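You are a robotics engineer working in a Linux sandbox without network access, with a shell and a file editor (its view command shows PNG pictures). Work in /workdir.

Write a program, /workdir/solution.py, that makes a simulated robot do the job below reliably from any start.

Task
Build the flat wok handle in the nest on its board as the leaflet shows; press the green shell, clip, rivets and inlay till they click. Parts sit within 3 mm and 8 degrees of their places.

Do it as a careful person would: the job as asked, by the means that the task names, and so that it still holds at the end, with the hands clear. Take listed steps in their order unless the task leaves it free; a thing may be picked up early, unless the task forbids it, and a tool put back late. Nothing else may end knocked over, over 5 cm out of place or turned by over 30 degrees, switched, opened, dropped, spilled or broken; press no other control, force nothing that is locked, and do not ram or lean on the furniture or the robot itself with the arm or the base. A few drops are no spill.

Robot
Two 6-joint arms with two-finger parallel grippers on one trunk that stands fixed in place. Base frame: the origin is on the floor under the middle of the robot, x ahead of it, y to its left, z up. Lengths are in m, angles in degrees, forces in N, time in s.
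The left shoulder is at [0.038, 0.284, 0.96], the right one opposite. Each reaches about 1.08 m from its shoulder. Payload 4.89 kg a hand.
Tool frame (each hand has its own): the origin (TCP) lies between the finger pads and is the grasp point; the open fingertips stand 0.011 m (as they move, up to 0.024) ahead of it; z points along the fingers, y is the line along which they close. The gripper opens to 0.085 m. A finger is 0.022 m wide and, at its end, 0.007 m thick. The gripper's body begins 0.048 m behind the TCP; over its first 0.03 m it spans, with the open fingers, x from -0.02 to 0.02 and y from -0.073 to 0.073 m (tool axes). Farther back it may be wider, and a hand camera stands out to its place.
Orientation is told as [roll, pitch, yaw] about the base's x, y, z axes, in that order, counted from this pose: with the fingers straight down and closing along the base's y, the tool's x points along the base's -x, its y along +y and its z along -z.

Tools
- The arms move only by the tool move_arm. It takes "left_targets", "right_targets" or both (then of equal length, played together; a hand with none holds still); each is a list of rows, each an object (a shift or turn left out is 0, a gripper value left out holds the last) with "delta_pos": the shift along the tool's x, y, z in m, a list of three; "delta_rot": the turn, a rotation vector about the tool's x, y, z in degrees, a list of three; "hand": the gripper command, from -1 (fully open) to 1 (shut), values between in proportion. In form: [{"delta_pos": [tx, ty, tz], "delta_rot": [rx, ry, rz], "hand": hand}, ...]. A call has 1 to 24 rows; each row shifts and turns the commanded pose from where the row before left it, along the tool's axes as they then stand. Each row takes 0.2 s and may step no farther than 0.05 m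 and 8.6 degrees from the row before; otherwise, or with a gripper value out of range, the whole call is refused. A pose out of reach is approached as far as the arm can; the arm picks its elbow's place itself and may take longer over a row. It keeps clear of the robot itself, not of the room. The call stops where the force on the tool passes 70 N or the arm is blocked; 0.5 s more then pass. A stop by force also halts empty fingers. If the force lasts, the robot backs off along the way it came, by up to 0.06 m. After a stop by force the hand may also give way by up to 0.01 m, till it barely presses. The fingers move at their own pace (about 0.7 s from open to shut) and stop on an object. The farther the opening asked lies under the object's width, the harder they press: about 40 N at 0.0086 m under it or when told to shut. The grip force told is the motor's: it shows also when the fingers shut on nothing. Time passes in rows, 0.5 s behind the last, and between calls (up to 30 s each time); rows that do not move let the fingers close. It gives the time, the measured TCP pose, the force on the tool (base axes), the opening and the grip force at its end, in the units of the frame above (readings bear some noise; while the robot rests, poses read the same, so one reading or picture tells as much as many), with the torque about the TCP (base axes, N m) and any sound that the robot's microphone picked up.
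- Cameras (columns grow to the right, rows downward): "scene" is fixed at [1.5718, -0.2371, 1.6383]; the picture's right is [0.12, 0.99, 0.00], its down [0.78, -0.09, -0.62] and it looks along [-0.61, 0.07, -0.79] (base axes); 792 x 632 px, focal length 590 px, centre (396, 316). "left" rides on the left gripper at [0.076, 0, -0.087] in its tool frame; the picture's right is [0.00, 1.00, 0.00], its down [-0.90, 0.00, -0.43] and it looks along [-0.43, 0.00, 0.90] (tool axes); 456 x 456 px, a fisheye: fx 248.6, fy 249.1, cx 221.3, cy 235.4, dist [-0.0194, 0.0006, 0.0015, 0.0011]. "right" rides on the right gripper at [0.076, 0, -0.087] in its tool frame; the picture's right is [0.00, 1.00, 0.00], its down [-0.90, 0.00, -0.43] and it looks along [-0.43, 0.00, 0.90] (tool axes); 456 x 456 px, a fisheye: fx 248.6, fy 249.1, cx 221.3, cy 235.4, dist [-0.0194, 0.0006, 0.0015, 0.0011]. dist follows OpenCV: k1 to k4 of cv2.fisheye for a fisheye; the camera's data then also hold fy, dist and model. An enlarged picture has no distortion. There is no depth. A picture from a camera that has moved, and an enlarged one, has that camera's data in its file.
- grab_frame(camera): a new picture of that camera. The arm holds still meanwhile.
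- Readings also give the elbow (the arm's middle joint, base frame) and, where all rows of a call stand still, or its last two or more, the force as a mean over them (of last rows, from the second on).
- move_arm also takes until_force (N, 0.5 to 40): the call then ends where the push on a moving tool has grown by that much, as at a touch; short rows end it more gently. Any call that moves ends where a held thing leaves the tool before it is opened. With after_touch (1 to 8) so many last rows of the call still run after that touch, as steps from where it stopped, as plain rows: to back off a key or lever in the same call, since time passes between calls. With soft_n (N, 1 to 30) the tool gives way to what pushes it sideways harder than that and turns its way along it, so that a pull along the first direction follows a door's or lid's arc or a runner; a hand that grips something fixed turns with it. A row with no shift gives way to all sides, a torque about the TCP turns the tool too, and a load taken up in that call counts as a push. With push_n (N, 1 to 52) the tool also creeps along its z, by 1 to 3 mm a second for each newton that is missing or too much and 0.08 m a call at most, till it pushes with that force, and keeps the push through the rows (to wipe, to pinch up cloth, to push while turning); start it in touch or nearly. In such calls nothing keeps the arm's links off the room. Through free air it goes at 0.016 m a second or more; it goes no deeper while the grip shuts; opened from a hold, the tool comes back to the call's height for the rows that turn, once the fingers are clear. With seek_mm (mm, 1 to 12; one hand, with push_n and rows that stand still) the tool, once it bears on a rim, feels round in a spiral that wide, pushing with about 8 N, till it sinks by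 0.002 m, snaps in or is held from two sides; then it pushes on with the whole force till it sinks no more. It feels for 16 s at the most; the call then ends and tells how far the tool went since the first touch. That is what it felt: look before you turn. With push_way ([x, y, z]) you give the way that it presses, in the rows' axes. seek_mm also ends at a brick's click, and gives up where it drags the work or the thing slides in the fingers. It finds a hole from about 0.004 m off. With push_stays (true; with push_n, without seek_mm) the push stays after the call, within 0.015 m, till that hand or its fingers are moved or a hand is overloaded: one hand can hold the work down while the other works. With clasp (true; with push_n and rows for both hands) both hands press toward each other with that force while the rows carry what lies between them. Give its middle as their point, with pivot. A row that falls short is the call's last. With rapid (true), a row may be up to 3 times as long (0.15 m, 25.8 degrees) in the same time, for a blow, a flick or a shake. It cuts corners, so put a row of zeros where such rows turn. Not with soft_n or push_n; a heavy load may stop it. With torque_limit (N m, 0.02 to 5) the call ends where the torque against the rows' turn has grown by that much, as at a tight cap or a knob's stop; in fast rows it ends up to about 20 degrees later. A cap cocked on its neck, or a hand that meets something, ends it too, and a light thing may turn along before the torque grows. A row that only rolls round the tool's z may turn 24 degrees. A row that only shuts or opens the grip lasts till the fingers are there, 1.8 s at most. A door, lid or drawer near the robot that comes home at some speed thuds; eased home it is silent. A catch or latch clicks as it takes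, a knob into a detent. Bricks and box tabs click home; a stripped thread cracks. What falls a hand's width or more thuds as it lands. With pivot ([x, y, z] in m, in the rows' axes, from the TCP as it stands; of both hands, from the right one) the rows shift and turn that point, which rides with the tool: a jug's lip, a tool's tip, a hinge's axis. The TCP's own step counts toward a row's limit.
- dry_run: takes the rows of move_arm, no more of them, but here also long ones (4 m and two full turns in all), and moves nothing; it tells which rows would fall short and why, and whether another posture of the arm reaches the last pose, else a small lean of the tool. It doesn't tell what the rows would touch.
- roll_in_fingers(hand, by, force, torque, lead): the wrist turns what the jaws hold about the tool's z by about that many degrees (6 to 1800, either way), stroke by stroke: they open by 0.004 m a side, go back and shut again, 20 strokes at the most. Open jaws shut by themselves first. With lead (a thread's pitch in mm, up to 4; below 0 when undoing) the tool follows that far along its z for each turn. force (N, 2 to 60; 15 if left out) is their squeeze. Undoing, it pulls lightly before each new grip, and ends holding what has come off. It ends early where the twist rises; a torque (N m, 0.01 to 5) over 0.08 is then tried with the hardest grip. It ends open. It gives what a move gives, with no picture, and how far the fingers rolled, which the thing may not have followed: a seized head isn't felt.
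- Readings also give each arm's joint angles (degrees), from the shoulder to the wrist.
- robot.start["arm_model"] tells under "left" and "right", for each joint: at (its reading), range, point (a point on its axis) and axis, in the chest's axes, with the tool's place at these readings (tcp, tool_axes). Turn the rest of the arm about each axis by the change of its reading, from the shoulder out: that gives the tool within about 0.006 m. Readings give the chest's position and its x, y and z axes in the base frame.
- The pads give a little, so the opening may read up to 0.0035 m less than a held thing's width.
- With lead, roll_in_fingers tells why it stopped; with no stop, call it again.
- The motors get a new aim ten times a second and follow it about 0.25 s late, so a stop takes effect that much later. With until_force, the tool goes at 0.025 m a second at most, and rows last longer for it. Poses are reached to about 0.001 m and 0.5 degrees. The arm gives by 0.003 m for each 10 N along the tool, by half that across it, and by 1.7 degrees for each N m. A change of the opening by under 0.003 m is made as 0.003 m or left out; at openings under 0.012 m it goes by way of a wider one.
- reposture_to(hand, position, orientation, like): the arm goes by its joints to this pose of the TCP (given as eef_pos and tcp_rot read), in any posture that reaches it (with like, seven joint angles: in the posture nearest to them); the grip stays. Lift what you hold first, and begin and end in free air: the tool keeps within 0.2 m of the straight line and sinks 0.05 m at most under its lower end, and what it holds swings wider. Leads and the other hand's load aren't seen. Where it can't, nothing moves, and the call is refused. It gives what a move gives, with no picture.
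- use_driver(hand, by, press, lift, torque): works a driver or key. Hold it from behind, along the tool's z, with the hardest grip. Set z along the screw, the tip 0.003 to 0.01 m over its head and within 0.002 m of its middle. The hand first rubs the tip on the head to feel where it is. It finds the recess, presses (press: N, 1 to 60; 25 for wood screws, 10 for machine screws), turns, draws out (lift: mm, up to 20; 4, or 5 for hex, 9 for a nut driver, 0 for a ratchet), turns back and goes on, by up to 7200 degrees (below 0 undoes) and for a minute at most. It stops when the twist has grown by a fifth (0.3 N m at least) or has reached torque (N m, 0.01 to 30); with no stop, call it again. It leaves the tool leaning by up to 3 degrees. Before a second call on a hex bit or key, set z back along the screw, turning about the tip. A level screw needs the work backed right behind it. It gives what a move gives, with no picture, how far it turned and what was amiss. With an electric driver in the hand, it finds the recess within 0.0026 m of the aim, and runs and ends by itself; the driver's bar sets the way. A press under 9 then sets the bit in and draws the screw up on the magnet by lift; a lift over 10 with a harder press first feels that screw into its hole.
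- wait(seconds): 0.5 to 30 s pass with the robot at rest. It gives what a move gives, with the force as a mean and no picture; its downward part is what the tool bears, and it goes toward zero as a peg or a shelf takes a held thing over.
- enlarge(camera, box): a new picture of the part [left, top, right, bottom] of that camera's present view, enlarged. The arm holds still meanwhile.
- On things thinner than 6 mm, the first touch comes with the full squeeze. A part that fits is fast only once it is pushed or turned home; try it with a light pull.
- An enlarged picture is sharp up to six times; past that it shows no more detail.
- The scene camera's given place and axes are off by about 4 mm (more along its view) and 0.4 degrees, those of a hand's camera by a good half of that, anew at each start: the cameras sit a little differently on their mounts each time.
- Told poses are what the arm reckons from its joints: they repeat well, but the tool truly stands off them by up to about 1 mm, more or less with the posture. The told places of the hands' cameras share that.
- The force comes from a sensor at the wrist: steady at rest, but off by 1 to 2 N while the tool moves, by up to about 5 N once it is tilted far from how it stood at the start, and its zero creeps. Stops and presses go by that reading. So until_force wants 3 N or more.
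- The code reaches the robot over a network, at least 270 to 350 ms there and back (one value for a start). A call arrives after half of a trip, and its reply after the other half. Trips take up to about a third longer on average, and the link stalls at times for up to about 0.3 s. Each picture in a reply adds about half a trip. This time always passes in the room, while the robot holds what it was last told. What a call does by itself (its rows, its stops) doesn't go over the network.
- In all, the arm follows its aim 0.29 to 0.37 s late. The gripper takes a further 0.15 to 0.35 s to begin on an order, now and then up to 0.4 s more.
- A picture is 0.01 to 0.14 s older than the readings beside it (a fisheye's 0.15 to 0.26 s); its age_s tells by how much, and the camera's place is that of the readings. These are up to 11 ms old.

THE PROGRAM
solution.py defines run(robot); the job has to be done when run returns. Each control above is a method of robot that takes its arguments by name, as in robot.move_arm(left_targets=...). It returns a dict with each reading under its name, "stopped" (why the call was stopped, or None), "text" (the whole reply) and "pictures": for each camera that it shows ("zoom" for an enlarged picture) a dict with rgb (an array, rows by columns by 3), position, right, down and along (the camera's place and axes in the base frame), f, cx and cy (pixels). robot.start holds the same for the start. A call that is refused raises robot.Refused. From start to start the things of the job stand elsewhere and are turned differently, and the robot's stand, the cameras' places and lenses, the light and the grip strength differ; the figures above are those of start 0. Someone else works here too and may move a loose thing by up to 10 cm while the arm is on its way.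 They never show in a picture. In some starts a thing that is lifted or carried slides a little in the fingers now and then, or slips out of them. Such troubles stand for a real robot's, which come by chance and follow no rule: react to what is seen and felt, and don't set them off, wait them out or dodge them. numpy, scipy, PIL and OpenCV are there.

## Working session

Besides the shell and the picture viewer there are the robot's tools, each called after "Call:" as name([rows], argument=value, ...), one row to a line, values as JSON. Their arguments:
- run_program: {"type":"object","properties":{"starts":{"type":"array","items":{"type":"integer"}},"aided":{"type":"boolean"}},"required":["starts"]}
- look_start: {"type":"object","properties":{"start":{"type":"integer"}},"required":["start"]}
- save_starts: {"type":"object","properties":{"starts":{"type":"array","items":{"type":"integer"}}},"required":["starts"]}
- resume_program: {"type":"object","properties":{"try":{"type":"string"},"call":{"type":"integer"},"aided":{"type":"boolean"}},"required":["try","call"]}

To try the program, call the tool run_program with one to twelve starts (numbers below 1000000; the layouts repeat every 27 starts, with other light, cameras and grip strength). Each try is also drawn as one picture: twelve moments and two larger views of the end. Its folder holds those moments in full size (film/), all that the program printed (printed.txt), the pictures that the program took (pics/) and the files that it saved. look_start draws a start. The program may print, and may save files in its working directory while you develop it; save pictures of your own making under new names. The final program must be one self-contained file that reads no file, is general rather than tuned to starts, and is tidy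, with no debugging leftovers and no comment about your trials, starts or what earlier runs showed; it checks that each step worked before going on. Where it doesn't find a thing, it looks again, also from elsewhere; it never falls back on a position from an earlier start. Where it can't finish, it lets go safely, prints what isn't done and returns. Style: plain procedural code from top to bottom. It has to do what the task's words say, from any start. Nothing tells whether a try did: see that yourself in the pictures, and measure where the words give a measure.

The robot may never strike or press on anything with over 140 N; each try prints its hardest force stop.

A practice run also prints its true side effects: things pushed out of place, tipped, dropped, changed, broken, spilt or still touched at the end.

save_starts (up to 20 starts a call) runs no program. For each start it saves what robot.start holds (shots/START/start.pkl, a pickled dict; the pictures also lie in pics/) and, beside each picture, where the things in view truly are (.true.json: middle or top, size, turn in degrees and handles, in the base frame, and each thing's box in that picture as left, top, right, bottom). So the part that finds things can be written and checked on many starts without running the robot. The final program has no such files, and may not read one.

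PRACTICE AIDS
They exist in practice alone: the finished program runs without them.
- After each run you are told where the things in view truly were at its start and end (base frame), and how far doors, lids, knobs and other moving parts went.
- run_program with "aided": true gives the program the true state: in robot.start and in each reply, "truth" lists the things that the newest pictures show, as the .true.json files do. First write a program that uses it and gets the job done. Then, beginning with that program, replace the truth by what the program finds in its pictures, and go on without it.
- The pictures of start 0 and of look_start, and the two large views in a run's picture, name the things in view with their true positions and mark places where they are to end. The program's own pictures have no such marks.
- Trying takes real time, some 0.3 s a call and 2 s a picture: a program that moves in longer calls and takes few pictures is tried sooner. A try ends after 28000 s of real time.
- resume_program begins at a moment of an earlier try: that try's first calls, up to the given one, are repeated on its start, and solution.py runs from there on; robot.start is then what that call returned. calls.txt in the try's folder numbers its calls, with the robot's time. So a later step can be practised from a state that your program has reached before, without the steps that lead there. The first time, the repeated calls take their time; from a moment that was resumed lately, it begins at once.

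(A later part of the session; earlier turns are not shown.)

View /workdir/runs/003_start3/film.png

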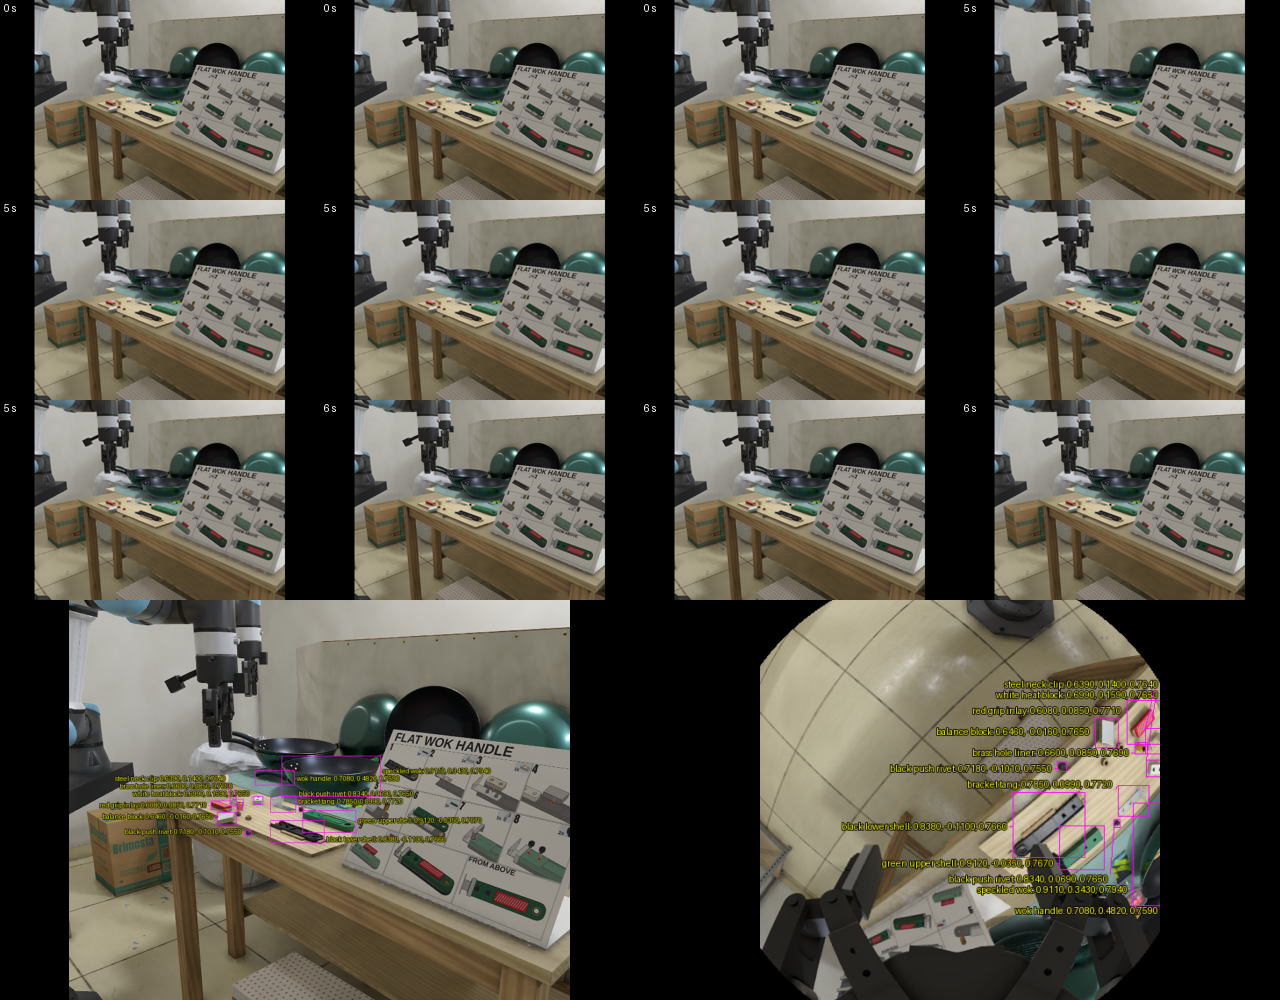

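```bash
cd /workdir; cat > w/lib0.py <<'E'
import numpy as np, cv2, pickle, os
from scipy.spatial.transform import Rotation as Rot
R0=np.diag([-1.,1,-1])
CAMP=np.array([0.076,0,-0.087])
CAMR=np.array([[0,1,0],[-0.9023,0,-0.4312],[-0.4312,0,0.9023]]).T
S={}
def Rz(a): return Rot.from_euler('z',a,degrees=True).as_matrix()
def Ry(a): return Rot.from_euler('y',a,degrees=True).as_matrix()
def Rx(a): return Rot.from_euler('x',a,degrees=True).as_matrix()
def pose(h):
    r=S['r']
    return np.array(r[h+'_eef_pos']),Rot.from_euler('xyz',r[h+'_tcp_rot'],degrees=True).as_matrix()@R0
def mv(h,rows,**k):
    r=S['robot'].move_arm(**{h+'_targets':rows},**k); S['r']=r
    if r['stopped']: print('STOP',r['stopped'])
    return r
def rows_to(p0,Ra,p1,Rb,step=0.04,ang=8,hand=None):
    rv=Rot.from_matrix(Ra.T@Rb).as_rotvec(degrees=True)
    n=int(max(1,np.ceil(np.linalg.norm(p1-p0)/step),np.ceil(np.linalg.norm(rv)/ang)))
    rows=[];R=Ra
    for i in range(n):
        d={'delta_pos':(R.T@(p1-p0)/n).tolist(),'delta_rot':(rv/n).tolist()}
        if hand is not None: d['hand']=hand
        rows.append(d); R=R@Rot.from_rotvec(rv/n,degrees=True).as_matrix()
    return rows
def goto(h,p,R,step=0.04,hand=None,**k):
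    p0,Ra=pose(h)
    rows=rows_to(p0,Ra,np.array(p,float),R,step,hand=hand)
    for i in range(0,len(rows),24): r=mv(h,rows[i:i+24],**k)
    return r
def campose(h):
    p,R=pose(h); return p+R@CAMP,R@CAMR
def fish(h,P):
    c,Rc=campose(h); cam=S['robot'].start['pictures'][h]
    q=(np.atleast_2d(P)-c)@Rc
    r=np.hypot(q[:,0],q[:,1])+1e-12; t=np.arctan2(r,q[:,2]); k=cam['dist']
    d=t*(1+k[0]*t**2+k[1]*t**4+k[2]*t**6+k[3]*t**8)
    return np.c_[cam['cx']+cam['f']*d*q[:,0]/r,cam['cy']+cam['fy']*d*q[:,1]/r]
def zoom(h,P,rad):
    c,Rc=campose(h); P=np.array(P)
    u=fish(h,P)[0]; w=max(38,248*rad/np.linalg.norm(P-c))
    r=S['robot'].enlarge(camera=h,box=[float(u[0]-w),float(u[1]-w),float(u[0]+w),float(u[1]+w)])
    return r['pictures']['zoom']
def viewpose(P,yaw,tilt,dist):
    # camera looks at P along its axis; tilt = camera's angle from the vertical
    R=Rz(yaw)@Ry(25.54-tilt)@R0
    c=np.array(P)-dist*(R@CAMR)[:,2]
    return c-R@CAMP,R
E
cat w/lib0.py > solution.py; cat >> solution.py <<'E'
def run(robot):
    S['robot']=robot; S['r']=robot.start
    out=[]
    h='right'
    goto('left',[0.45,0.45,1.1],R0)
    T=[('shell',[0.803,-0.145,0.766],0.1),('posts',[0.765,-0.107,0.766],0.04),('ring',[0.845,-0.187,0.766],0.035),('green',[0.877,-0.07,0.767],0.1),('tang',[0.75,0.064,0.772],0.048),('white',[0.626,-0.049,0.765],0.032),
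       ('liner',[0.737,0.135,0.769],0.02),('rivet',[0.702,0.104,0.765],0.02),('clip',[0.588,0.099,0.764],0.03),('inlay',[0.573,0.05,0.771],0.05),('cups',[0.645,-0.005,0.765],0.05)]
    for n,P,rad in T:
        for yaw,tilt in ((45,0),(45,50),(-45,45)):
            p,R=viewpose(P,yaw,tilt,0.2)
            r=goto(h,p,R)
            mv(h,[{'delta_pos':[0,0,0]}])
            print(n,yaw,tilt,np.round((pose(h)[0]-p)*1000,1),np.round(Rot.from_matrix(pose(h)[1]@R.T).as_rotvec(degrees=True),2),r['clock'],r[h+'_joint angles'])
            z=zoom(h,P,rad); z['name']=n; z['tcp']=pose(h); out.append(z)
    pickle.dump(out,open('views.pkl','wb'))
E
```

```text
(no output)
```

Call:
run_program(starts=[4])

```text
start 4: the program ran to its end; ended at 161 s after 100 calls; force stops 0; side effects: none; picture: runs/005_start4/film.png
truly, at the start (base frame, m): bracket tang middle [0.75, 0.064, 0.772], turned -45.0 degrees; white heat block middle [0.626, -0.049, 0.765], turned 72.0 degrees; balance block middle [0.92, -0.025, 0.763], turned 3.0 degrees; brass hole liner middle [0.737, 0.135, 0.769], turned -86.0 degrees; green upper shell middle [0.877, -0.07, 0.767], turned -45.0 degrees; steel neck clip middle [0.588, 0.099, 0.764], turned 78.0 degrees; black push rivet middle [0.702, 0.104, 0.765], turned -142.0 degrees; black push rivet middle [0.499, 0.165, 0.755], turned -94.0 degrees; red grip inlay middle [0.573, 0.05, 0.771], turned -45.0 degrees; black lower shell middle [0.803, -0.145, 0.766], turned -45.0 degrees; screw middle [0.753, 0.397, 0.818], turned 60.0 degrees; wok handle middle [0.673, 0.447, 0.759], turned -39.0 degrees; handle parts board middle [0.746, -0.024, 0.759], turned -45.0 degrees
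truly, at the end (base frame, m): bracket tang middle [0.75, 0.064, 0.772], turned -45.0 degrees; white heat block middle [0.626, -0.049, 0.765], turned 72.0 degrees; balance block middle [0.92, -0.025, 0.763], turned 3.0 degrees; brass hole liner middle [0.737, 0.135, 0.769], turned -86.0 degrees; green upper shell middle [0.863, -0.098, 0.767], turned -51.0 degrees; steel neck clip middle [0.588, 0.099, 0.764], turned 78.0 degrees; black push rivet middle [0.699, 0.107, 0.765], turned 137.0 degrees; black push rivet middle [0.499, 0.165, 0.755], turned -94.0 degrees; red grip inlay middle [0.573, 0.05, 0.771], turned -45.0 degrees; handle parts board middle [0.746, -0.024, 0.759], turned -45.0 degrees; black lower shell middle [0.803, -0.145, 0.766], turned -45.0 degrees; patterned rag middle [0.957, 0.148, 0.752], its own corners [[0.919, 0.091, 0.755], [0.898, 0.12, 0.753], [0.992, 0.202, 0.753], [1.014, 0.173, 0.755]], 41% lying open; speckled wok middle [0.876, 0.308, 0.794], turned -29.0 degrees; wok handle middle [0.673, 0.447, 0.759], turned -39.0 degrees; screw middle [0.753, 0.397, 0.818], turned 60.0 degrees; eye bolt middle [1.015, 0.018, 0.791], turned -45.0 degrees
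truly, parts that move: tie rod end cap slides from 0 (shut) to 80 (open) mm: -0 at the start, -0 to -0 on the way, -0 at the end
 [-0.18  0.05  0.06] 38.9 [-0.5, 40.9, 0.0, 87.7, 146.2, 73.0, -42.9]
ring -45 45 [0.5 0.3 0.7] [-0.03 -0.17  0.23] 44.1 [14.5, 47.5, 0.0, 70.8, 128.6, 106.7, 57.8]
green 45 0 [-33.7 -43.2  -2.7] [  0.29 -19.34 -32.79] 49.0 [15.6, 78.8, 0.0, 1.9, 71.4, 97.8, 6.2]
green 45 50 [-0.1 -0.4  0.6] [-0.24 -0.15  0.08] 53.2 [8.7, 48.0, 0.0, 74.4, 142.7, 76.0, -33.8]
green -45 45 [-0.3  0.1 -0.4] [0.32 0.05 0.17] 58.4 [21.7, 59.2, 0.0, 47.4, 114.7, 107.5, 65.4]
tang 45 0 [ 31.  -54.3  -4.1] [  0.16 -21.32 -36.01] 62.9 [24.3, 76.4, 0.0, 6.3, 73.7, 96.7, 18.2]
tang 45 50 [0.4 0.3 1. ] [ 0.08  0.31 -0.08] 67.2 [21.8, 41.9, 0.0, 85.9, 150.2, 80.4, -21.2]
tang -45 45 [-0.5 -0.5 -0.2] [ 0.1 -0.3  0.1] 72.4 [34.1, 54.8, 0.0, 54.1, 113.0, 109.1, 78.5]
white 45 0 [0.3 0.2 0.6] [-0.12  0.25 -0.04] 77.8 [25.7, 51.6, 0.0, 54.7, 81.7, 98.2, -17.6]
white 45 50 [-0.   0.1 -0.1] [-0.17 -0.09  0.02] 81.9 [15.5, 25.9, 0.0, 117.0, 164.7, 78.4, -27.4]
white -45 45 [-0.6 -0.3  0.7] [0.18 0.18 0.2 ] 87.1 [31.9, 34.3, 0.0, 93.6, 132.4, 108.7, 76.1]
liner 45 0 [-43.4 -48.   -2.6] [  0.17 -13.38 -22.67] 92.0 [31.0, 77.6, 0.0, 3.1, 65.4, 94.4, 11.0]
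liner 45 50 [0.7 0.5 0.3] [-0.11  0.11 -0.1 ] 95.9 [27.7, 45.7, 0.0, 79.4, 148.5, 83.1, -15.8]
liner -45 45 [-0.8 -0.5  0.2] [ 0.1 -0.3  0.4] 101.1 [38.5, 62.1, 0.0, 39.9, 104.8, 109.4, 82.8]
rivet 45 0 [-8.1 12.8  0.1] [  0.41 -19.16 -32.94] 105.7 [32.8, 78.3, 0.0, 2.3, 69.4, 94.5, 23.2]
rivet 45 50 [ 0.8 -0.  -0.5] [-0.18  0.05 -0.04] 110.0 [26.7, 40.9, 0.0, 89.6, 153.9, 82.6, -16.9]
rivet -45 45 [-0.8  0.1  0.5] [ 0.11 -0.02  0.13] 115.3 [38.3, 54.2, 0.0, 55.8, 112.5, 109.3, 82.8]
clip 45 0 [0.1 0.  0.3] [-0.11 -0.02  0.34] 120.6 [35.8, 64.6, 0.0, 29.5, 68.9, 94.1, -8.6]
clip 45 50 [-0.2  0.2  0.2] [ 0.15  0.37 -0.03] 124.6 [31.2, 32.2, 0.0, 106.5, 162.5, 84.0, -12.5]
clip -45 45 [-0.1  0.1 -0.1] [-0.18 -0.44 -0.23] 129.8 [43.7, 43.9, 0.0, 75.2, 119.7, 109.9, 88.9]
inlay 45 0 [ 0.1 -0.4 -0.5] [ 0.42  0.22 -0.22] 135.1 [33.5, 54.6, 0.0, 48.2, 77.8, 94.5, -10.6]
inlay 45 50 [0.1 0.3 0.5] [-0.24 -0.15  0.28] 139.2 [27.7, 27.1, 0.0, 114.1, 164.7, 83.1, -16.2]
inlay -45 45 [ 0.1 -0.5 -0.4] [ 0.11 -0.02 -0.17] 144.4 [41.4, 37.7, 0.0, 85.6, 124.6, 109.4, 86.5]
cups 45 0 [ 0.   0.1 -0.3] [ 0.03 -0.03  0.2 ] 149.8 [27.8, 58.7, 0.0, 41.3, 75.5, 97.3, -15.8]
cups 45 50 [ 0.2 -0.2 -0.3] [-0.11 -0.02 -0.24] 154.1 [19.4, 29.8, 0.0, 110.1, 162.3, 79.9, -23.4]
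cups -45 45 [-0.4  0.8  0.4] [-0.09  0.31  0.  ] 159.2 [34.2, 39.3, 0.0, 84.2, 127.0, 109.1, 78.7]
```

```bash
cd /workdir; cat > w/sheet.py <<'E'
import sys,pickle,cv2,numpy as np
def sheet(ims,cols,out,size=None):
    ims=[cv2.resize(i,(size,size*i.shape[0]//i.shape[1]),interpolation=cv2.INTER_AREA if size<i.shape[1] else cv2.INTER_CUBIC) if size else i for i in ims]
    H=max(i.shape[0] for i in ims);W=max(i.shape[1] for i in ims)
    ims=[cv2.copyMakeBorder(i,0,H-i.shape[0],0,W-i.shape[1],0) for i in ims]
    while len(ims)%cols: ims.append(np.zeros_like(ims[0]))
    cv2.imwrite(out,np.vstack([np.hstack(ims[i:i+cols]) for i in range(0,len(ims),cols)]))
E
python3 -c "
import sys;sys.path.insert(0,'w')
from sheet import *
V=pickle.load(open('runs/005_start4/views.pkl','rb'))
I=[v['rgb'][:,:,::-1] for v in V]
sheet(I[:12],3,'w/a.png');sheet(I[12:24],3,'w/b.png');sheet(I[24:],3,'w/c.png')
"
```

```text
(no output)
```

View /workdir/w/a.png

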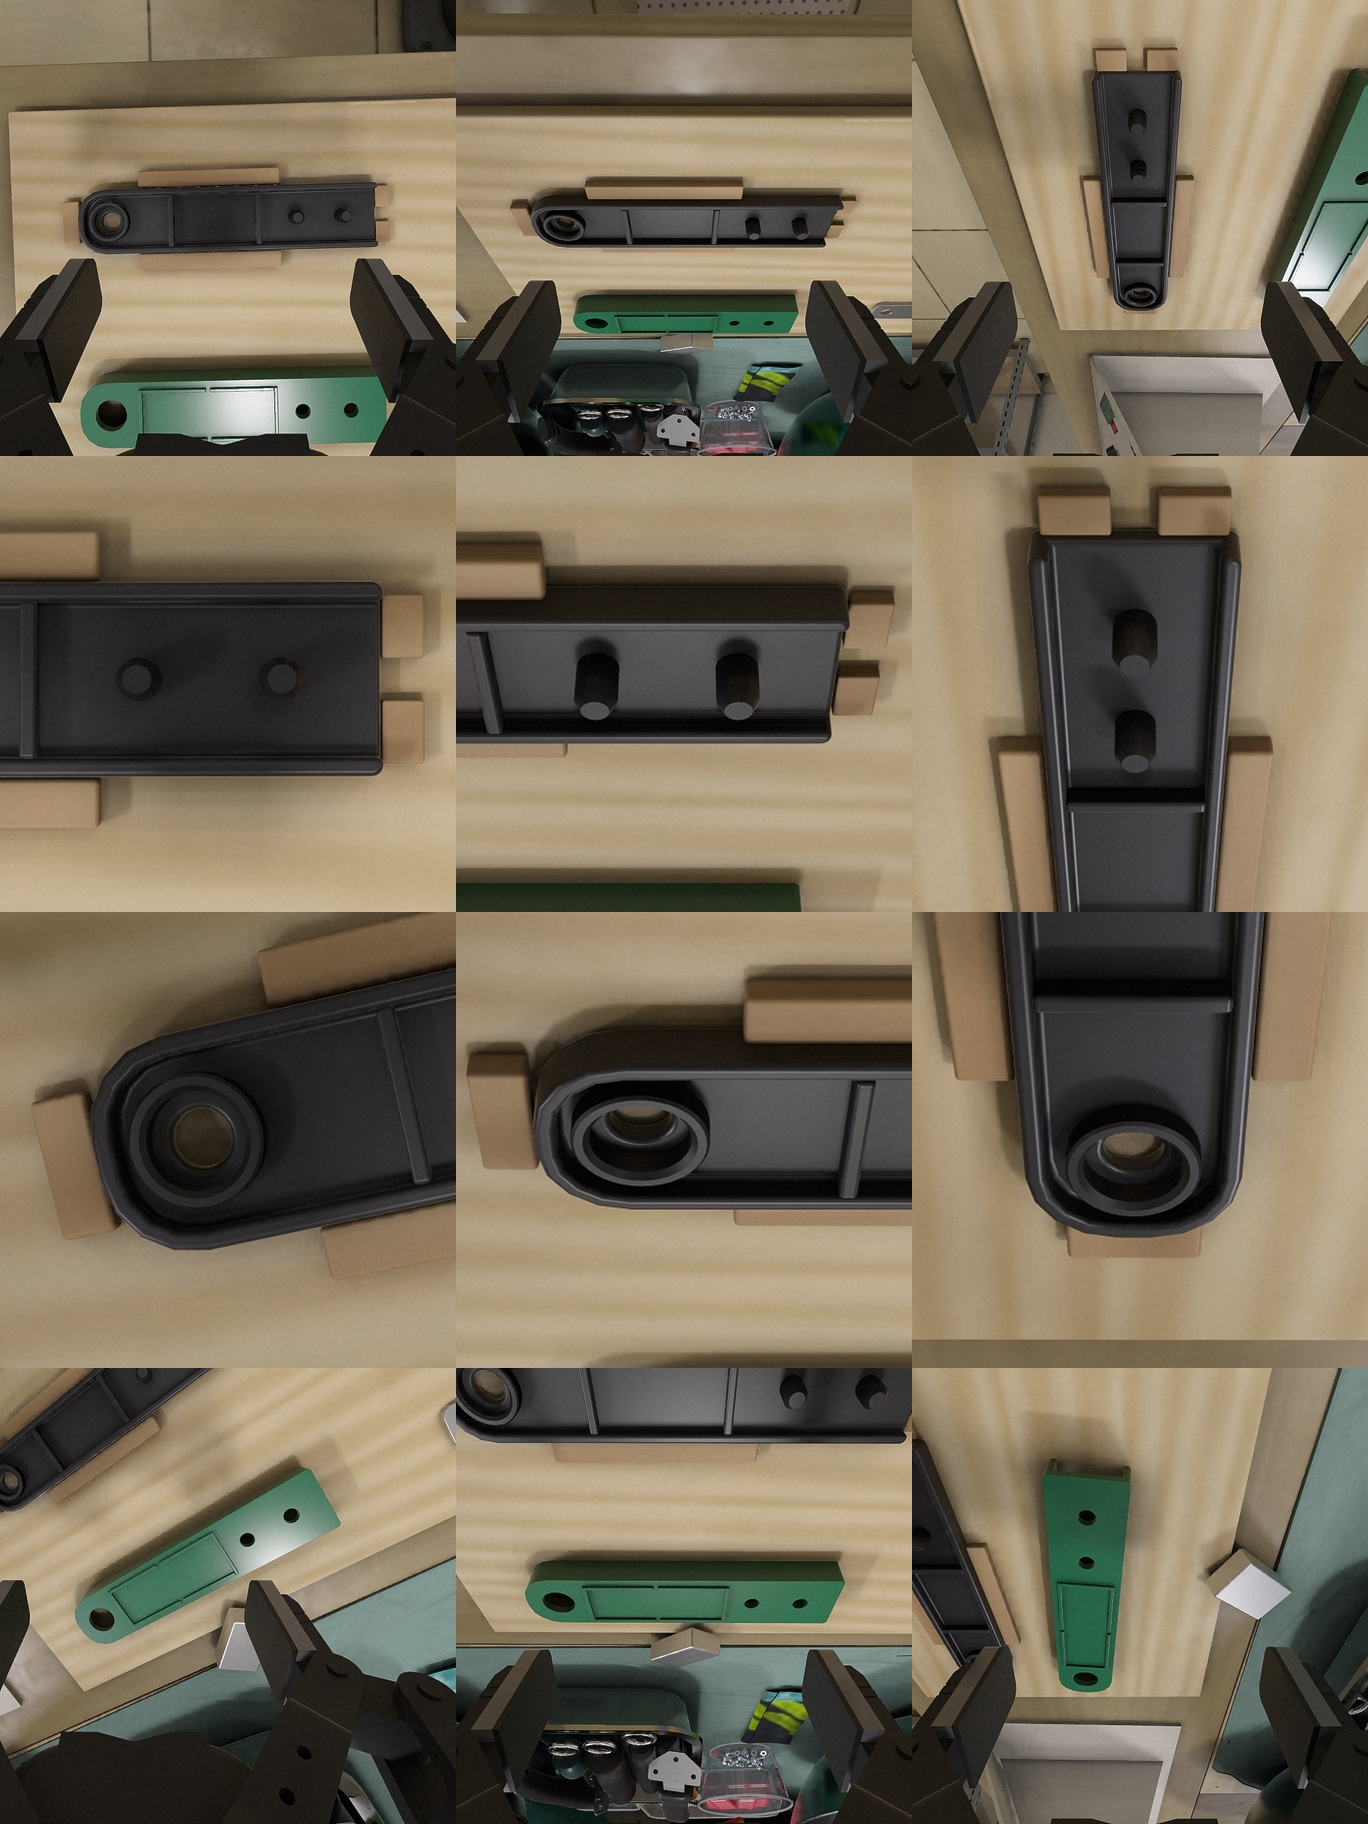

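View /workdir/w/b.png

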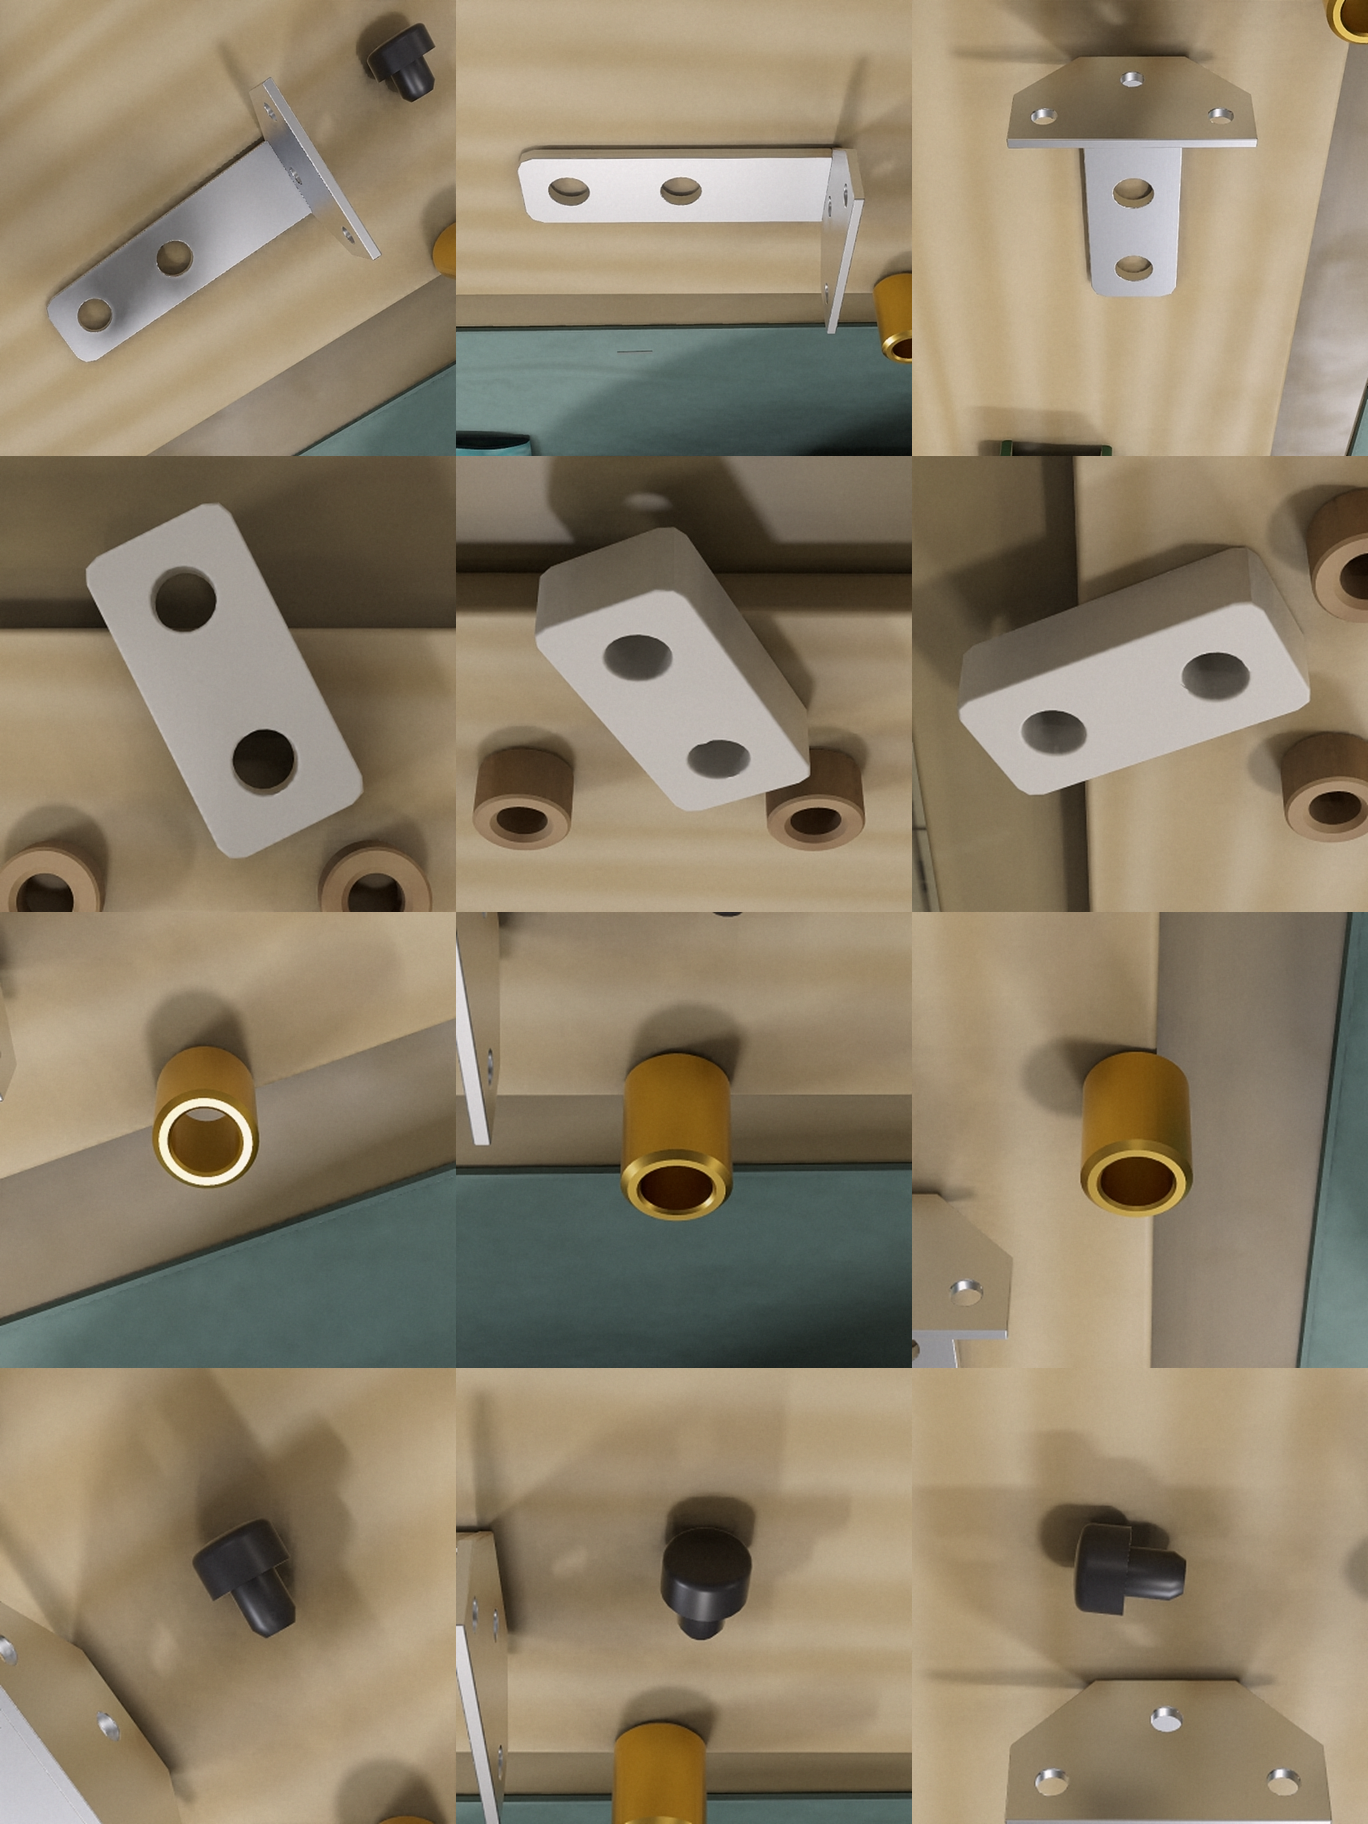

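View /workdir/w/c.png

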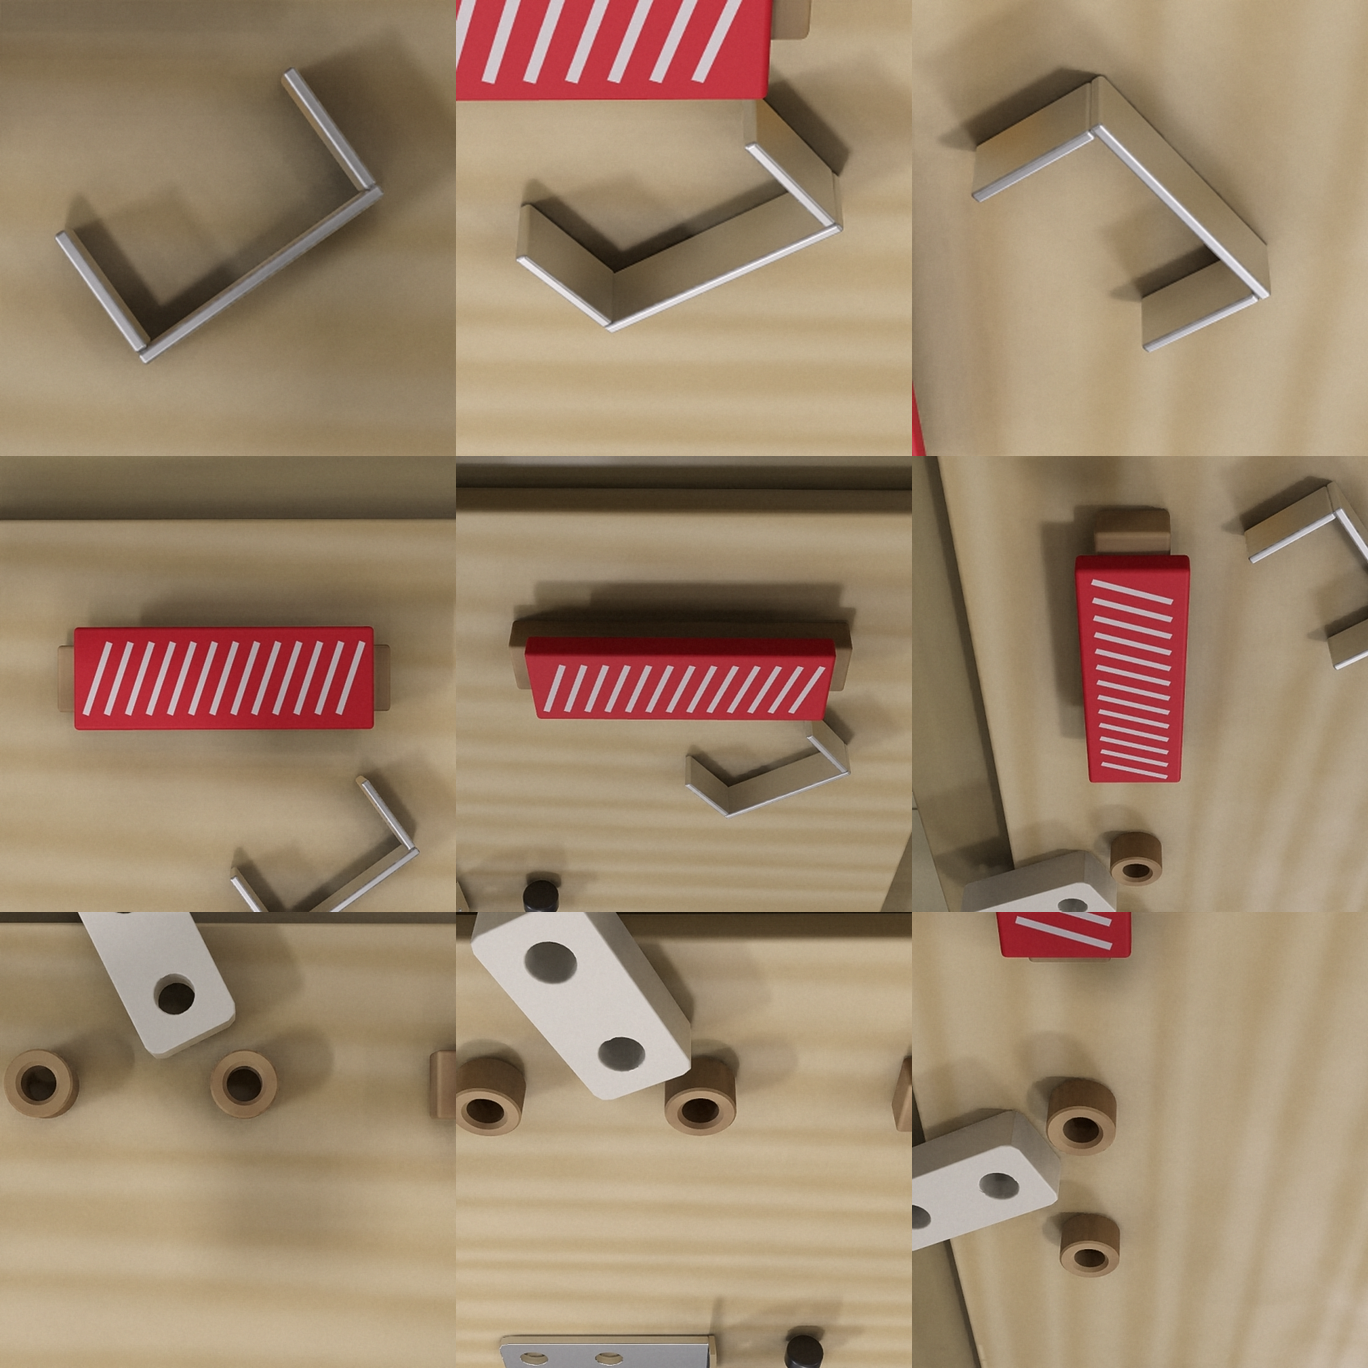

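```bash
cd /workdir; cat >> w/lib0.py <<'E'
def ik(h,p,R):
    s=1 if h=='right' else -1
    z=R[:,2]; w=p-0.242*z-np.array([0.06,-0.42*s,0.96])
    d=np.hypot(w[0],w[1]); hd=np.arctan2(w[1],w[0])-s*np.arcsin(0.127/d)
    e=np.array([np.cos(hd),np.sin(hd),0]); n=np.array([-e[1],e[0],0])
    a=np.cross(z,n); a/=np.linalg.norm(a)
    v=w-0.1*a; r,zz=v@e,v[2]; L=np.hypot(r,zz)
    c=(L*L-0.425**2-0.392**2)/(2*0.425*0.392)
    if c>0.98: return None
    el=np.arccos(c); sh=np.arctan2(r,zz)-np.arctan2(0.392*np.sin(el),0.425+0.392*c)
    phi=np.arctan2(-a[2],a@e)
    roll=np.arctan2(np.cross(-a,R[:,0])@z,-a@R[:,0])
    return np.degrees([s*hd,sh,el,sh+el-np.pi/2-phi+np.pi/2,np.arccos(s*z@n),s*roll])
def gosafe(h,p,R,**k):
    p0,Ra=pose(h); q0=ik(h,p0,Ra); q1=ik(h,p,R)
    if q0 is not None and abs(q1[5]-q0[5])>120:
        pm=(p+p0)/2; pm[2]+=0.03; pm[0]-=0.05
        best=min(range(-180,180,10),key=lambda y: 999 if ik(h,pm,Rz(y)@R0) is None else abs(ik(h,pm,Rz(y)@R0)[5]-(q0[5]+q1[5])/2))
        goto(h,pm,Rz(best)@R0)
    return goto(h,p,R,**k)
def still(h,n=1,**k): return mv(h,[{'delta_pos':[0,0,0],**k}]*n)
def err(h,p,R): return np.round((pose(h)[0]-p)*1000,1),np.round(Rot.from_matrix(pose(h)[1]@R.T).as_rotvec(degrees=True),2)
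E
cat w/lib0.py > solution.py; cat >> solution.py <<'E'
def run(robot):
    S['robot']=robot; S['r']=robot.start
    out=[]
    h='right'
    for hh in('left','right'): print(ik(hh,*pose(hh)),robot.start[hh+'_joint angles'])
    goto('left',[0.45,0.45,1.1],R0)
    p=np.array([0.66,0.03,0.83]); R=Rz(45)@R0
    goto(h,p,R); print(err(h,p,R),ik(h,*pose(h)),S['r'][h+'_joint angles'])
    for i in range(3): still(h); print('still',err(h,p,R))
    for i in range(6): goto(h,p,R); print('corr',err(h,p,R))
    for i in range(6):
        mv(h,[{'delta_pos':[0.0003,0,0]}]); print('step',err(h,p,R))
    for i in range(4):
        mv(h,[{'delta_pos':[0,0,0.005]}]); print('down',err(h,p,R))
    for g in (-1,-0.5,0,0.3,0.5,0.7,0.85,1):
        goto(h,[0.66,0.03,0.80],R,hand=g); r=still(h,3,hand=g)
        w=r[h+'_width']
        z=zoom(h,pose(h)[0],0.02+w/2); z['name']='fingers'; z['tcp']=pose(h); z['width']=w; out.append(z)
        r=mv(h,[{'delta_pos':[0,0,0.004]}]*10,until_force=4)
        r2=robot.wait(seconds=0.5)
        print('hand',g,w,r[h+'_eef_pos'],r[h+'_wrist_force'],r2[h+'_eef_pos'],r2[h+'_wrist_force'],r['clock'])
    print(r['text'])
    goto(h,[0.66,0.03,0.9],R,hand=-1)
    T=[('shell',[0.732,-0.145,0.766],0.095),('posts',[0.694,-0.107,0.766],0.04),('ring',[0.774,-0.187,0.766],0.035),('green',[0.813,-0.102,0.767],0.095),('tang',[0.603,-0.076,0.772],0.048),('white',[0.554,0.076,0.765],0.032),('balance',[0.514,0.161,0.765],0.032),
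       ('liner',[0.594,0.181,0.769],0.02),('rivet',[0.706,-0.002,0.765],0.02),('clip',[0.447,0.03,0.76],0.03),('inlay',[0.502,0.049,0.771],0.05)]
    for yaw,tilt in ((45,15),(45,55),(-45,45),(-110,25),(130,30)):
        for n,P,rad in T:
            p,R=viewpose(P,yaw,tilt,0.2)
            q=ik(h,p,R)
            if q is None or abs(q[5])>170: print('skip',n,yaw,tilt); continue
            r=gosafe(h,p,R)
            still(h)
            z=zoom(h,P,rad); z['name']=n; z['tcp']=pose(h); out.append(z)
    pickle.dump(out,open('views.pkl','wb'))
E
```

```text
(no output)
```

Call:
run_program(starts=[12])

```text
start 12: the program ran to its end; ended at 296 s after 228 calls; force stops 0; side effects: none; picture: runs/006_start12/film.png
truly, at the start (base frame, m): bracket tang middle [0.603, -0.076, 0.772], turned -127.0 degrees; white heat block middle [0.554, 0.076, 0.765], turned -122.0 degrees; balance block middle [0.514, 0.161, 0.766], turned -67.0 degrees; brass hole liner middle [0.594, 0.181, 0.769], turned -172.0 degrees; green upper shell middle [0.813, -0.102, 0.767], turned -32.0 degrees; steel neck clip middle [0.447, 0.03, 0.76], turned -135.0 degrees; black push rivet middle [0.634, -0.119, 0.765], turned -42.0 degrees; black push rivet middle [0.706, -0.002, 0.765], turned 55.0 degrees; red grip inlay middle [0.502, 0.049, 0.771], turned -45.0 degrees; speckled wok middle [0.805, 0.308, 0.794], turned -29.0 degrees; nut middle [0.706, 0.343, 0.753], turned -58.0 degrees; screwdriver middle [0.788, 0.332, 0.773], turned 51.0 degrees; handle parts board middle [0.675, -0.025, 0.759], turned -45.0 degrees; wok handle middle [0.602, 0.447, 0.759], turned -39.0 degrees; patterned rag middle [0.886, 0.147, 0.752], its own corners [[0.848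, 0.09, 0.755], [0.827, 0.12, 0.753], [0.922, 0.202, 0.753], [0.943, 0.172, 0.755]], 41% lying open; flat handle leaflet middle [1.018, -0.365, 0.883], turned -44.0 degrees
truly, at the end (base frame, m): bracket tang middle [0.603, -0.076, 0.772], turned -127.0 degrees; white heat block middle [0.554, 0.076, 0.765], turned -122.0 degrees; balance block middle [0.514, 0.161, 0.766], turned -67.0 degrees; brass hole liner middle [0.594, 0.181, 0.769], turned -172.0 degrees; green upper shell middle [0.813, -0.102, 0.767], turned -32.0 degrees; steel neck clip middle [0.447, 0.03, 0.76], turned -135.0 degrees; black push rivet middle [0.632, -0.122, 0.765], turned -124.0 degrees; black push rivet middle [0.715, -0.003, 0.765], turned -11.0 degrees; red grip inlay middle [0.502, 0.05, 0.771], turned -45.0 degrees; handle parts board middle [0.675, -0.025, 0.759], turned -45.0 degrees; black lower shell middle [0.732, -0.145, 0.766], turned -45.0 degrees; wok handle middle [0.602, 0.447, 0.759], turned -39.0 degrees; screw middle [0.665, 0.367, 0.818], turned 61.0 degrees; screw middle [0.682, 0.397, 0.818], turned 60.0 degrees; screw middle [0.679, 0.379, 0.806], turned 70.0 degrees; nut middle [0.706, 0.343, 0.753], turned -58.0 degrees
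truly, parts that move: tie rod end cap slides from 0 (shut) to 80 (open) mm: -0 at the start, -0 to -0 on the way, -0 at the end
 (right hand): the force on the tool changed by as much as was asked; the commanded pose now lies on the row's line, as far along as the tool got
hand 0 0.0424 [0.6598, 0.0296, 0.7809] [-0.1, 0.1, 0.3] [0.6599, 0.0296, 0.7809] [0.1, -0.4, 0.2] 51.9
STOP stopped in row 7 (right hand): the force on the tool changed by as much as was asked; the commanded pose now lies on the row's line, as far along as the tool got
hand 0.3 0.0304 [0.6602, 0.0305, 0.7822] [-0.1, 0.3, 0.8] [0.6601, 0.0305, 0.7822] [-0.1, 0.3, 0.4] 59.5
STOP stopped in row 7 (right hand): the force on the tool changed by as much as was asked; the commanded pose now lies on the row's line, as far along as the tool got
hand 0.5 0.0211 [0.6602, 0.0301, 0.7826] [0.0, 0.5, 0.3] [0.6603, 0.0301, 0.7826] [0.1, -0.1, 0.3] 67.0
STOP stopped in row 6 (right hand): the force on the tool changed by as much as was asked; the commanded pose now lies on the row's line, as far along as the tool got
hand 0.7 0.0124 [0.6596, 0.03, 0.7827] [0.0, 0.6, 1.5] [0.6597, 0.03, 0.7827] [-0.1, 0.1, 1.3] 74.6
STOP stopped in row 7 (right hand): the force on the tool changed by as much as was asked; the commanded pose now lies on the row's line, as far along as the tool got
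hand 0.85 0.0067 [0.6602, 0.03, 0.783] [0.2, 0.6, 1.4] [0.6602, 0.03, 0.783] [0.4, 0.3, 0.7] 82.0
STOP stopped in row 7 (right hand): the force on the tool changed by as much as was asked; the commanded pose now lies on the row's line, as far along as the tool got
hand 1 0.0 [0.6597, 0.0295, 0.7824] [0.6, 0.5, 0.8] [0.6597, 0.0295, 0.7825] [0.6, 0.3, 0.9] 89.5
clock: 89.5
left_eef_pos: [0.4503, 0.45, 1.0997]
left_tcp_rot: [-0.1, 0.0, 0.1]
left_wrist_force: [-0.4, -0.7, 0.0]
left_moment: [0.11, -0.06, 0.01]
left_width: 0.0852
left_grasp_force: 0.1
left_joint angles: [-24.5, -16.9, 0.0, 110.5, 93.6, 89.9, -24.4]
left_elbow: [-0.049, 0.3621, 1.3671]
right_eef_pos: [0.6597, 0.0295, 0.7824]
right_tcp_rot: [0.4, -0.1, 44.8]
right_wrist_force: [0.6, 0.5, 0.8]
right_moment: [-0.1, 0.07, 0.04]
right_width: 0.0
right_grasp_force: 29.7
right_joint angles: [26.4, 47.6, 0.0, 76.8, 124.4, 89.6, -18.3]
right_elbow: [0.3381, -0.2739, 1.2459]
right joints allow a turn about the tool's z of: [190.0, -150.0]
chest position: [-0.0001, -0.0001, 0.9601]
chest axes: [[1.0, 0.0, 0.0], [0.0, 1.0, 0.0], [0.0, 0.0, 1.0]]
stopped in row 7 (right hand): the force on the tool changed by as much as was asked; the commanded pose now lies on the row's line, as far along as the tool got
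```

```bash
cd /workdir; head -75 runs/006_start12/printed.txt
```

```text
[  8.84590116  17.39366729  87.35062267 104.74428995  90.
   8.94590116] [8.2, 17.2, 0.0, 87.6, 104.8, 90.0, 8.2]
[-12.348801    16.99628276  81.53272768  98.52901044  90.
 -12.348801  ] [-13.0, 16.8, 0.0, 81.7, 98.5, 90.0, -13.0]
(array([-0.1,  0.1, -0.4]), array([ 0.  ,  0.14, -0.3 ])) [ 27.10995494  44.45128182  74.80319377 119.12893087  89.93489608
 -17.59002912] [26.5, 44.3, 0.0, 75.1, 119.3, 89.9, -18.2]
still (array([-0.1,  0.1, -0.4]), array([ 0.  ,  0.14, -0.3 ]))
still (array([-0.1,  0.1, -0.4]), array([ 0.  ,  0.14, -0.3 ]))
still (array([-0.1,  0.1, -0.4]), array([ 0.  ,  0.14, -0.3 ]))
corr (array([-0.2, -0.1,  0.5]), array([-0.  ,  0.14,  0.2 ]))
corr (array([-0.1,  0.2, -0.3]), array([ 0.07, -0.35,  0.2 ]))
corr (array([-0.2,  0.2, -0.5]), array([ 0.  ,  0.14, -0.3 ]))
corr (array([0. , 0. , 0.8]), array([-0.  ,  0.14,  0.2 ]))
corr (array([ 0. , -0.1, -0.4]), array([-0.  ,  0.14,  0.2 ]))
corr (array([-0.1, -0.1, -0.2]), array([ 0.07, -0.35, -0.3 ]))
step (array([-0.2, -0.1, -0.4]), array([ 0.07, -0.35, -0.3 ]))
step (array([-0.1, -0.1, -0.3]), array([ 0.07, -0.35, -0.3 ]))
step (array([ 0. , -1. , -0.4]), array([ 0.07, -0.35, -0.3 ]))
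step (array([ 0. , -0.9, -0.4]), array([ 0.07, -0.35, -0.3 ]))
step (array([ 0. , -0.9, -0.4]), array([ 0.07, -0.35, -0.3 ]))
step (array([-1.3, -1. , -0.4]), array([ 0.07, -0.35, -0.3 ]))
down (array([-1.2, -1.1, -5.5]), array([ 0.07, -0.35, -0.3 ]))
down (array([ -1. ,  -1. , -10.1]), array([ 0.07, -0.35, -0.3 ]))
down (array([ -1.2,  -0.9, -15.3]), array([ 0.07, -0.35, -0.3 ]))
down (array([ -1.6,  -1.1, -20.2]), array([-0.  , -0.28, -0.3 ]))
STOP stopped in row 8 (right hand): the force on the tool changed by as much as was asked; the commanded pose now lies on the row's line, as far along as the tool got
hand -1 0.0852 [0.6606, 0.03, 0.7777] [-0.4, 0.5, -0.4] [0.6606, 0.03, 0.7778] [-0.3, 0.3, -0.1] 36.5
STOP stopped in row 8 (right hand): the force on the tool changed by as much as was asked; the commanded pose now lies on the row's line, as far along as the tool got
hand -0.5 0.0643 [0.6601, 0.0297, 0.7765] [0.2, 0.3, 1.7] [0.6601, 0.0297, 0.7766] [0.6, 0.1, 1.2] 44.3
STOP stopped in row 7 (right hand): the force on the tool changed by as much as was asked; the commanded pose now lies on the row's line, as far along as the tool got
hand 0 0.0424 [0.6598, 0.0296, 0.7809] [-0.1, 0.1, 0.3] [0.6599, 0.0296, 0.7809] [0.1, -0.4, 0.2] 51.9
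STOP stopped in row 7 (right hand): the force on the tool changed by as much as was asked; the commanded pose now lies on the row's line, as far along as the tool got
hand 0.3 0.0304 [0.6602, 0.0305, 0.7822] [-0.1, 0.3, 0.8] [0.6601, 0.0305, 0.7822] [-0.1, 0.3, 0.4] 59.5
STOP stopped in row 7 (right hand): the force on the tool changed by as much as was asked; the commanded pose now lies on the row's line, as far along as the tool got
hand 0.5 0.0211 [0.6602, 0.0301, 0.7826] [0.0, 0.5, 0.3] [0.6603, 0.0301, 0.7826] [0.1, -0.1, 0.3] 67.0
STOP stopped in row 6 (right hand): the force on the tool changed by as much as was asked; the commanded pose now lies on the row's line, as far along as the tool got
hand 0.7 0.0124 [0.6596, 0.03, 0.7827] [0.0, 0.6, 1.5] [0.6597, 0.03, 0.7827] [-0.1, 0.1, 1.3] 74.6
STOP stopped in row 7 (right hand): the force on the tool changed by as much as was asked; the commanded pose now lies on the row's line, as far along as the tool got
hand 0.85 0.0067 [0.6602, 0.03, 0.783] [0.2, 0.6, 1.4] [0.6602, 0.03, 0.783] [0.4, 0.3, 0.7] 82.0
STOP stopped in row 7 (right hand): the force on the tool changed by as much as was asked; the commanded pose now lies on the row's line, as far along as the tool got
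hand 1 0.0 [0.6597, 0.0295, 0.7824] [0.6, 0.5, 0.8] [0.6597, 0.0295, 0.7825] [0.6, 0.3, 0.9] 89.5
clock: 89.5
left_eef_pos: [0.4503, 0.45, 1.0997]
left_tcp_rot: [-0.1, 0.0, 0.1]
left_wrist_force: [-0.4, -0.7, 0.0]
left_moment: [0.11, -0.06, 0.01]
left_width: 0.0852
left_grasp_force: 0.1
left_joint angles: [-24.5, -16.9, 0.0, 110.5, 93.6, 89.9, -24.4]
left_elbow: [-0.049, 0.3621, 1.3671]
right_eef_pos: [0.6597, 0.0295, 0.7824]
right_tcp_rot: [0.4, -0.1, 44.8]
right_wrist_force: [0.6, 0.5, 0.8]
right_moment: [-0.1, 0.07, 0.04]
right_width: 0.0
right_grasp_force: 29.7
right_joint angles: [26.4, 47.6, 0.0, 76.8, 124.4, 89.6, -18.3]
right_elbow: [0.3381, -0.2739, 1.2459]
right joints allow a turn about the tool's z of: [190.0, -150.0]
chest position: [-0.0001, -0.0001, 0.9601]
chest axes: [[1.0, 0.0, 0.0], [0.0, 1.0, 0.0], [0.0, 0.0, 1.0]]
stopped in row 7 (right hand): the force on the tool changed by as much as was asked; the commanded pose now lies on the row's line, as far along as the tool got
```

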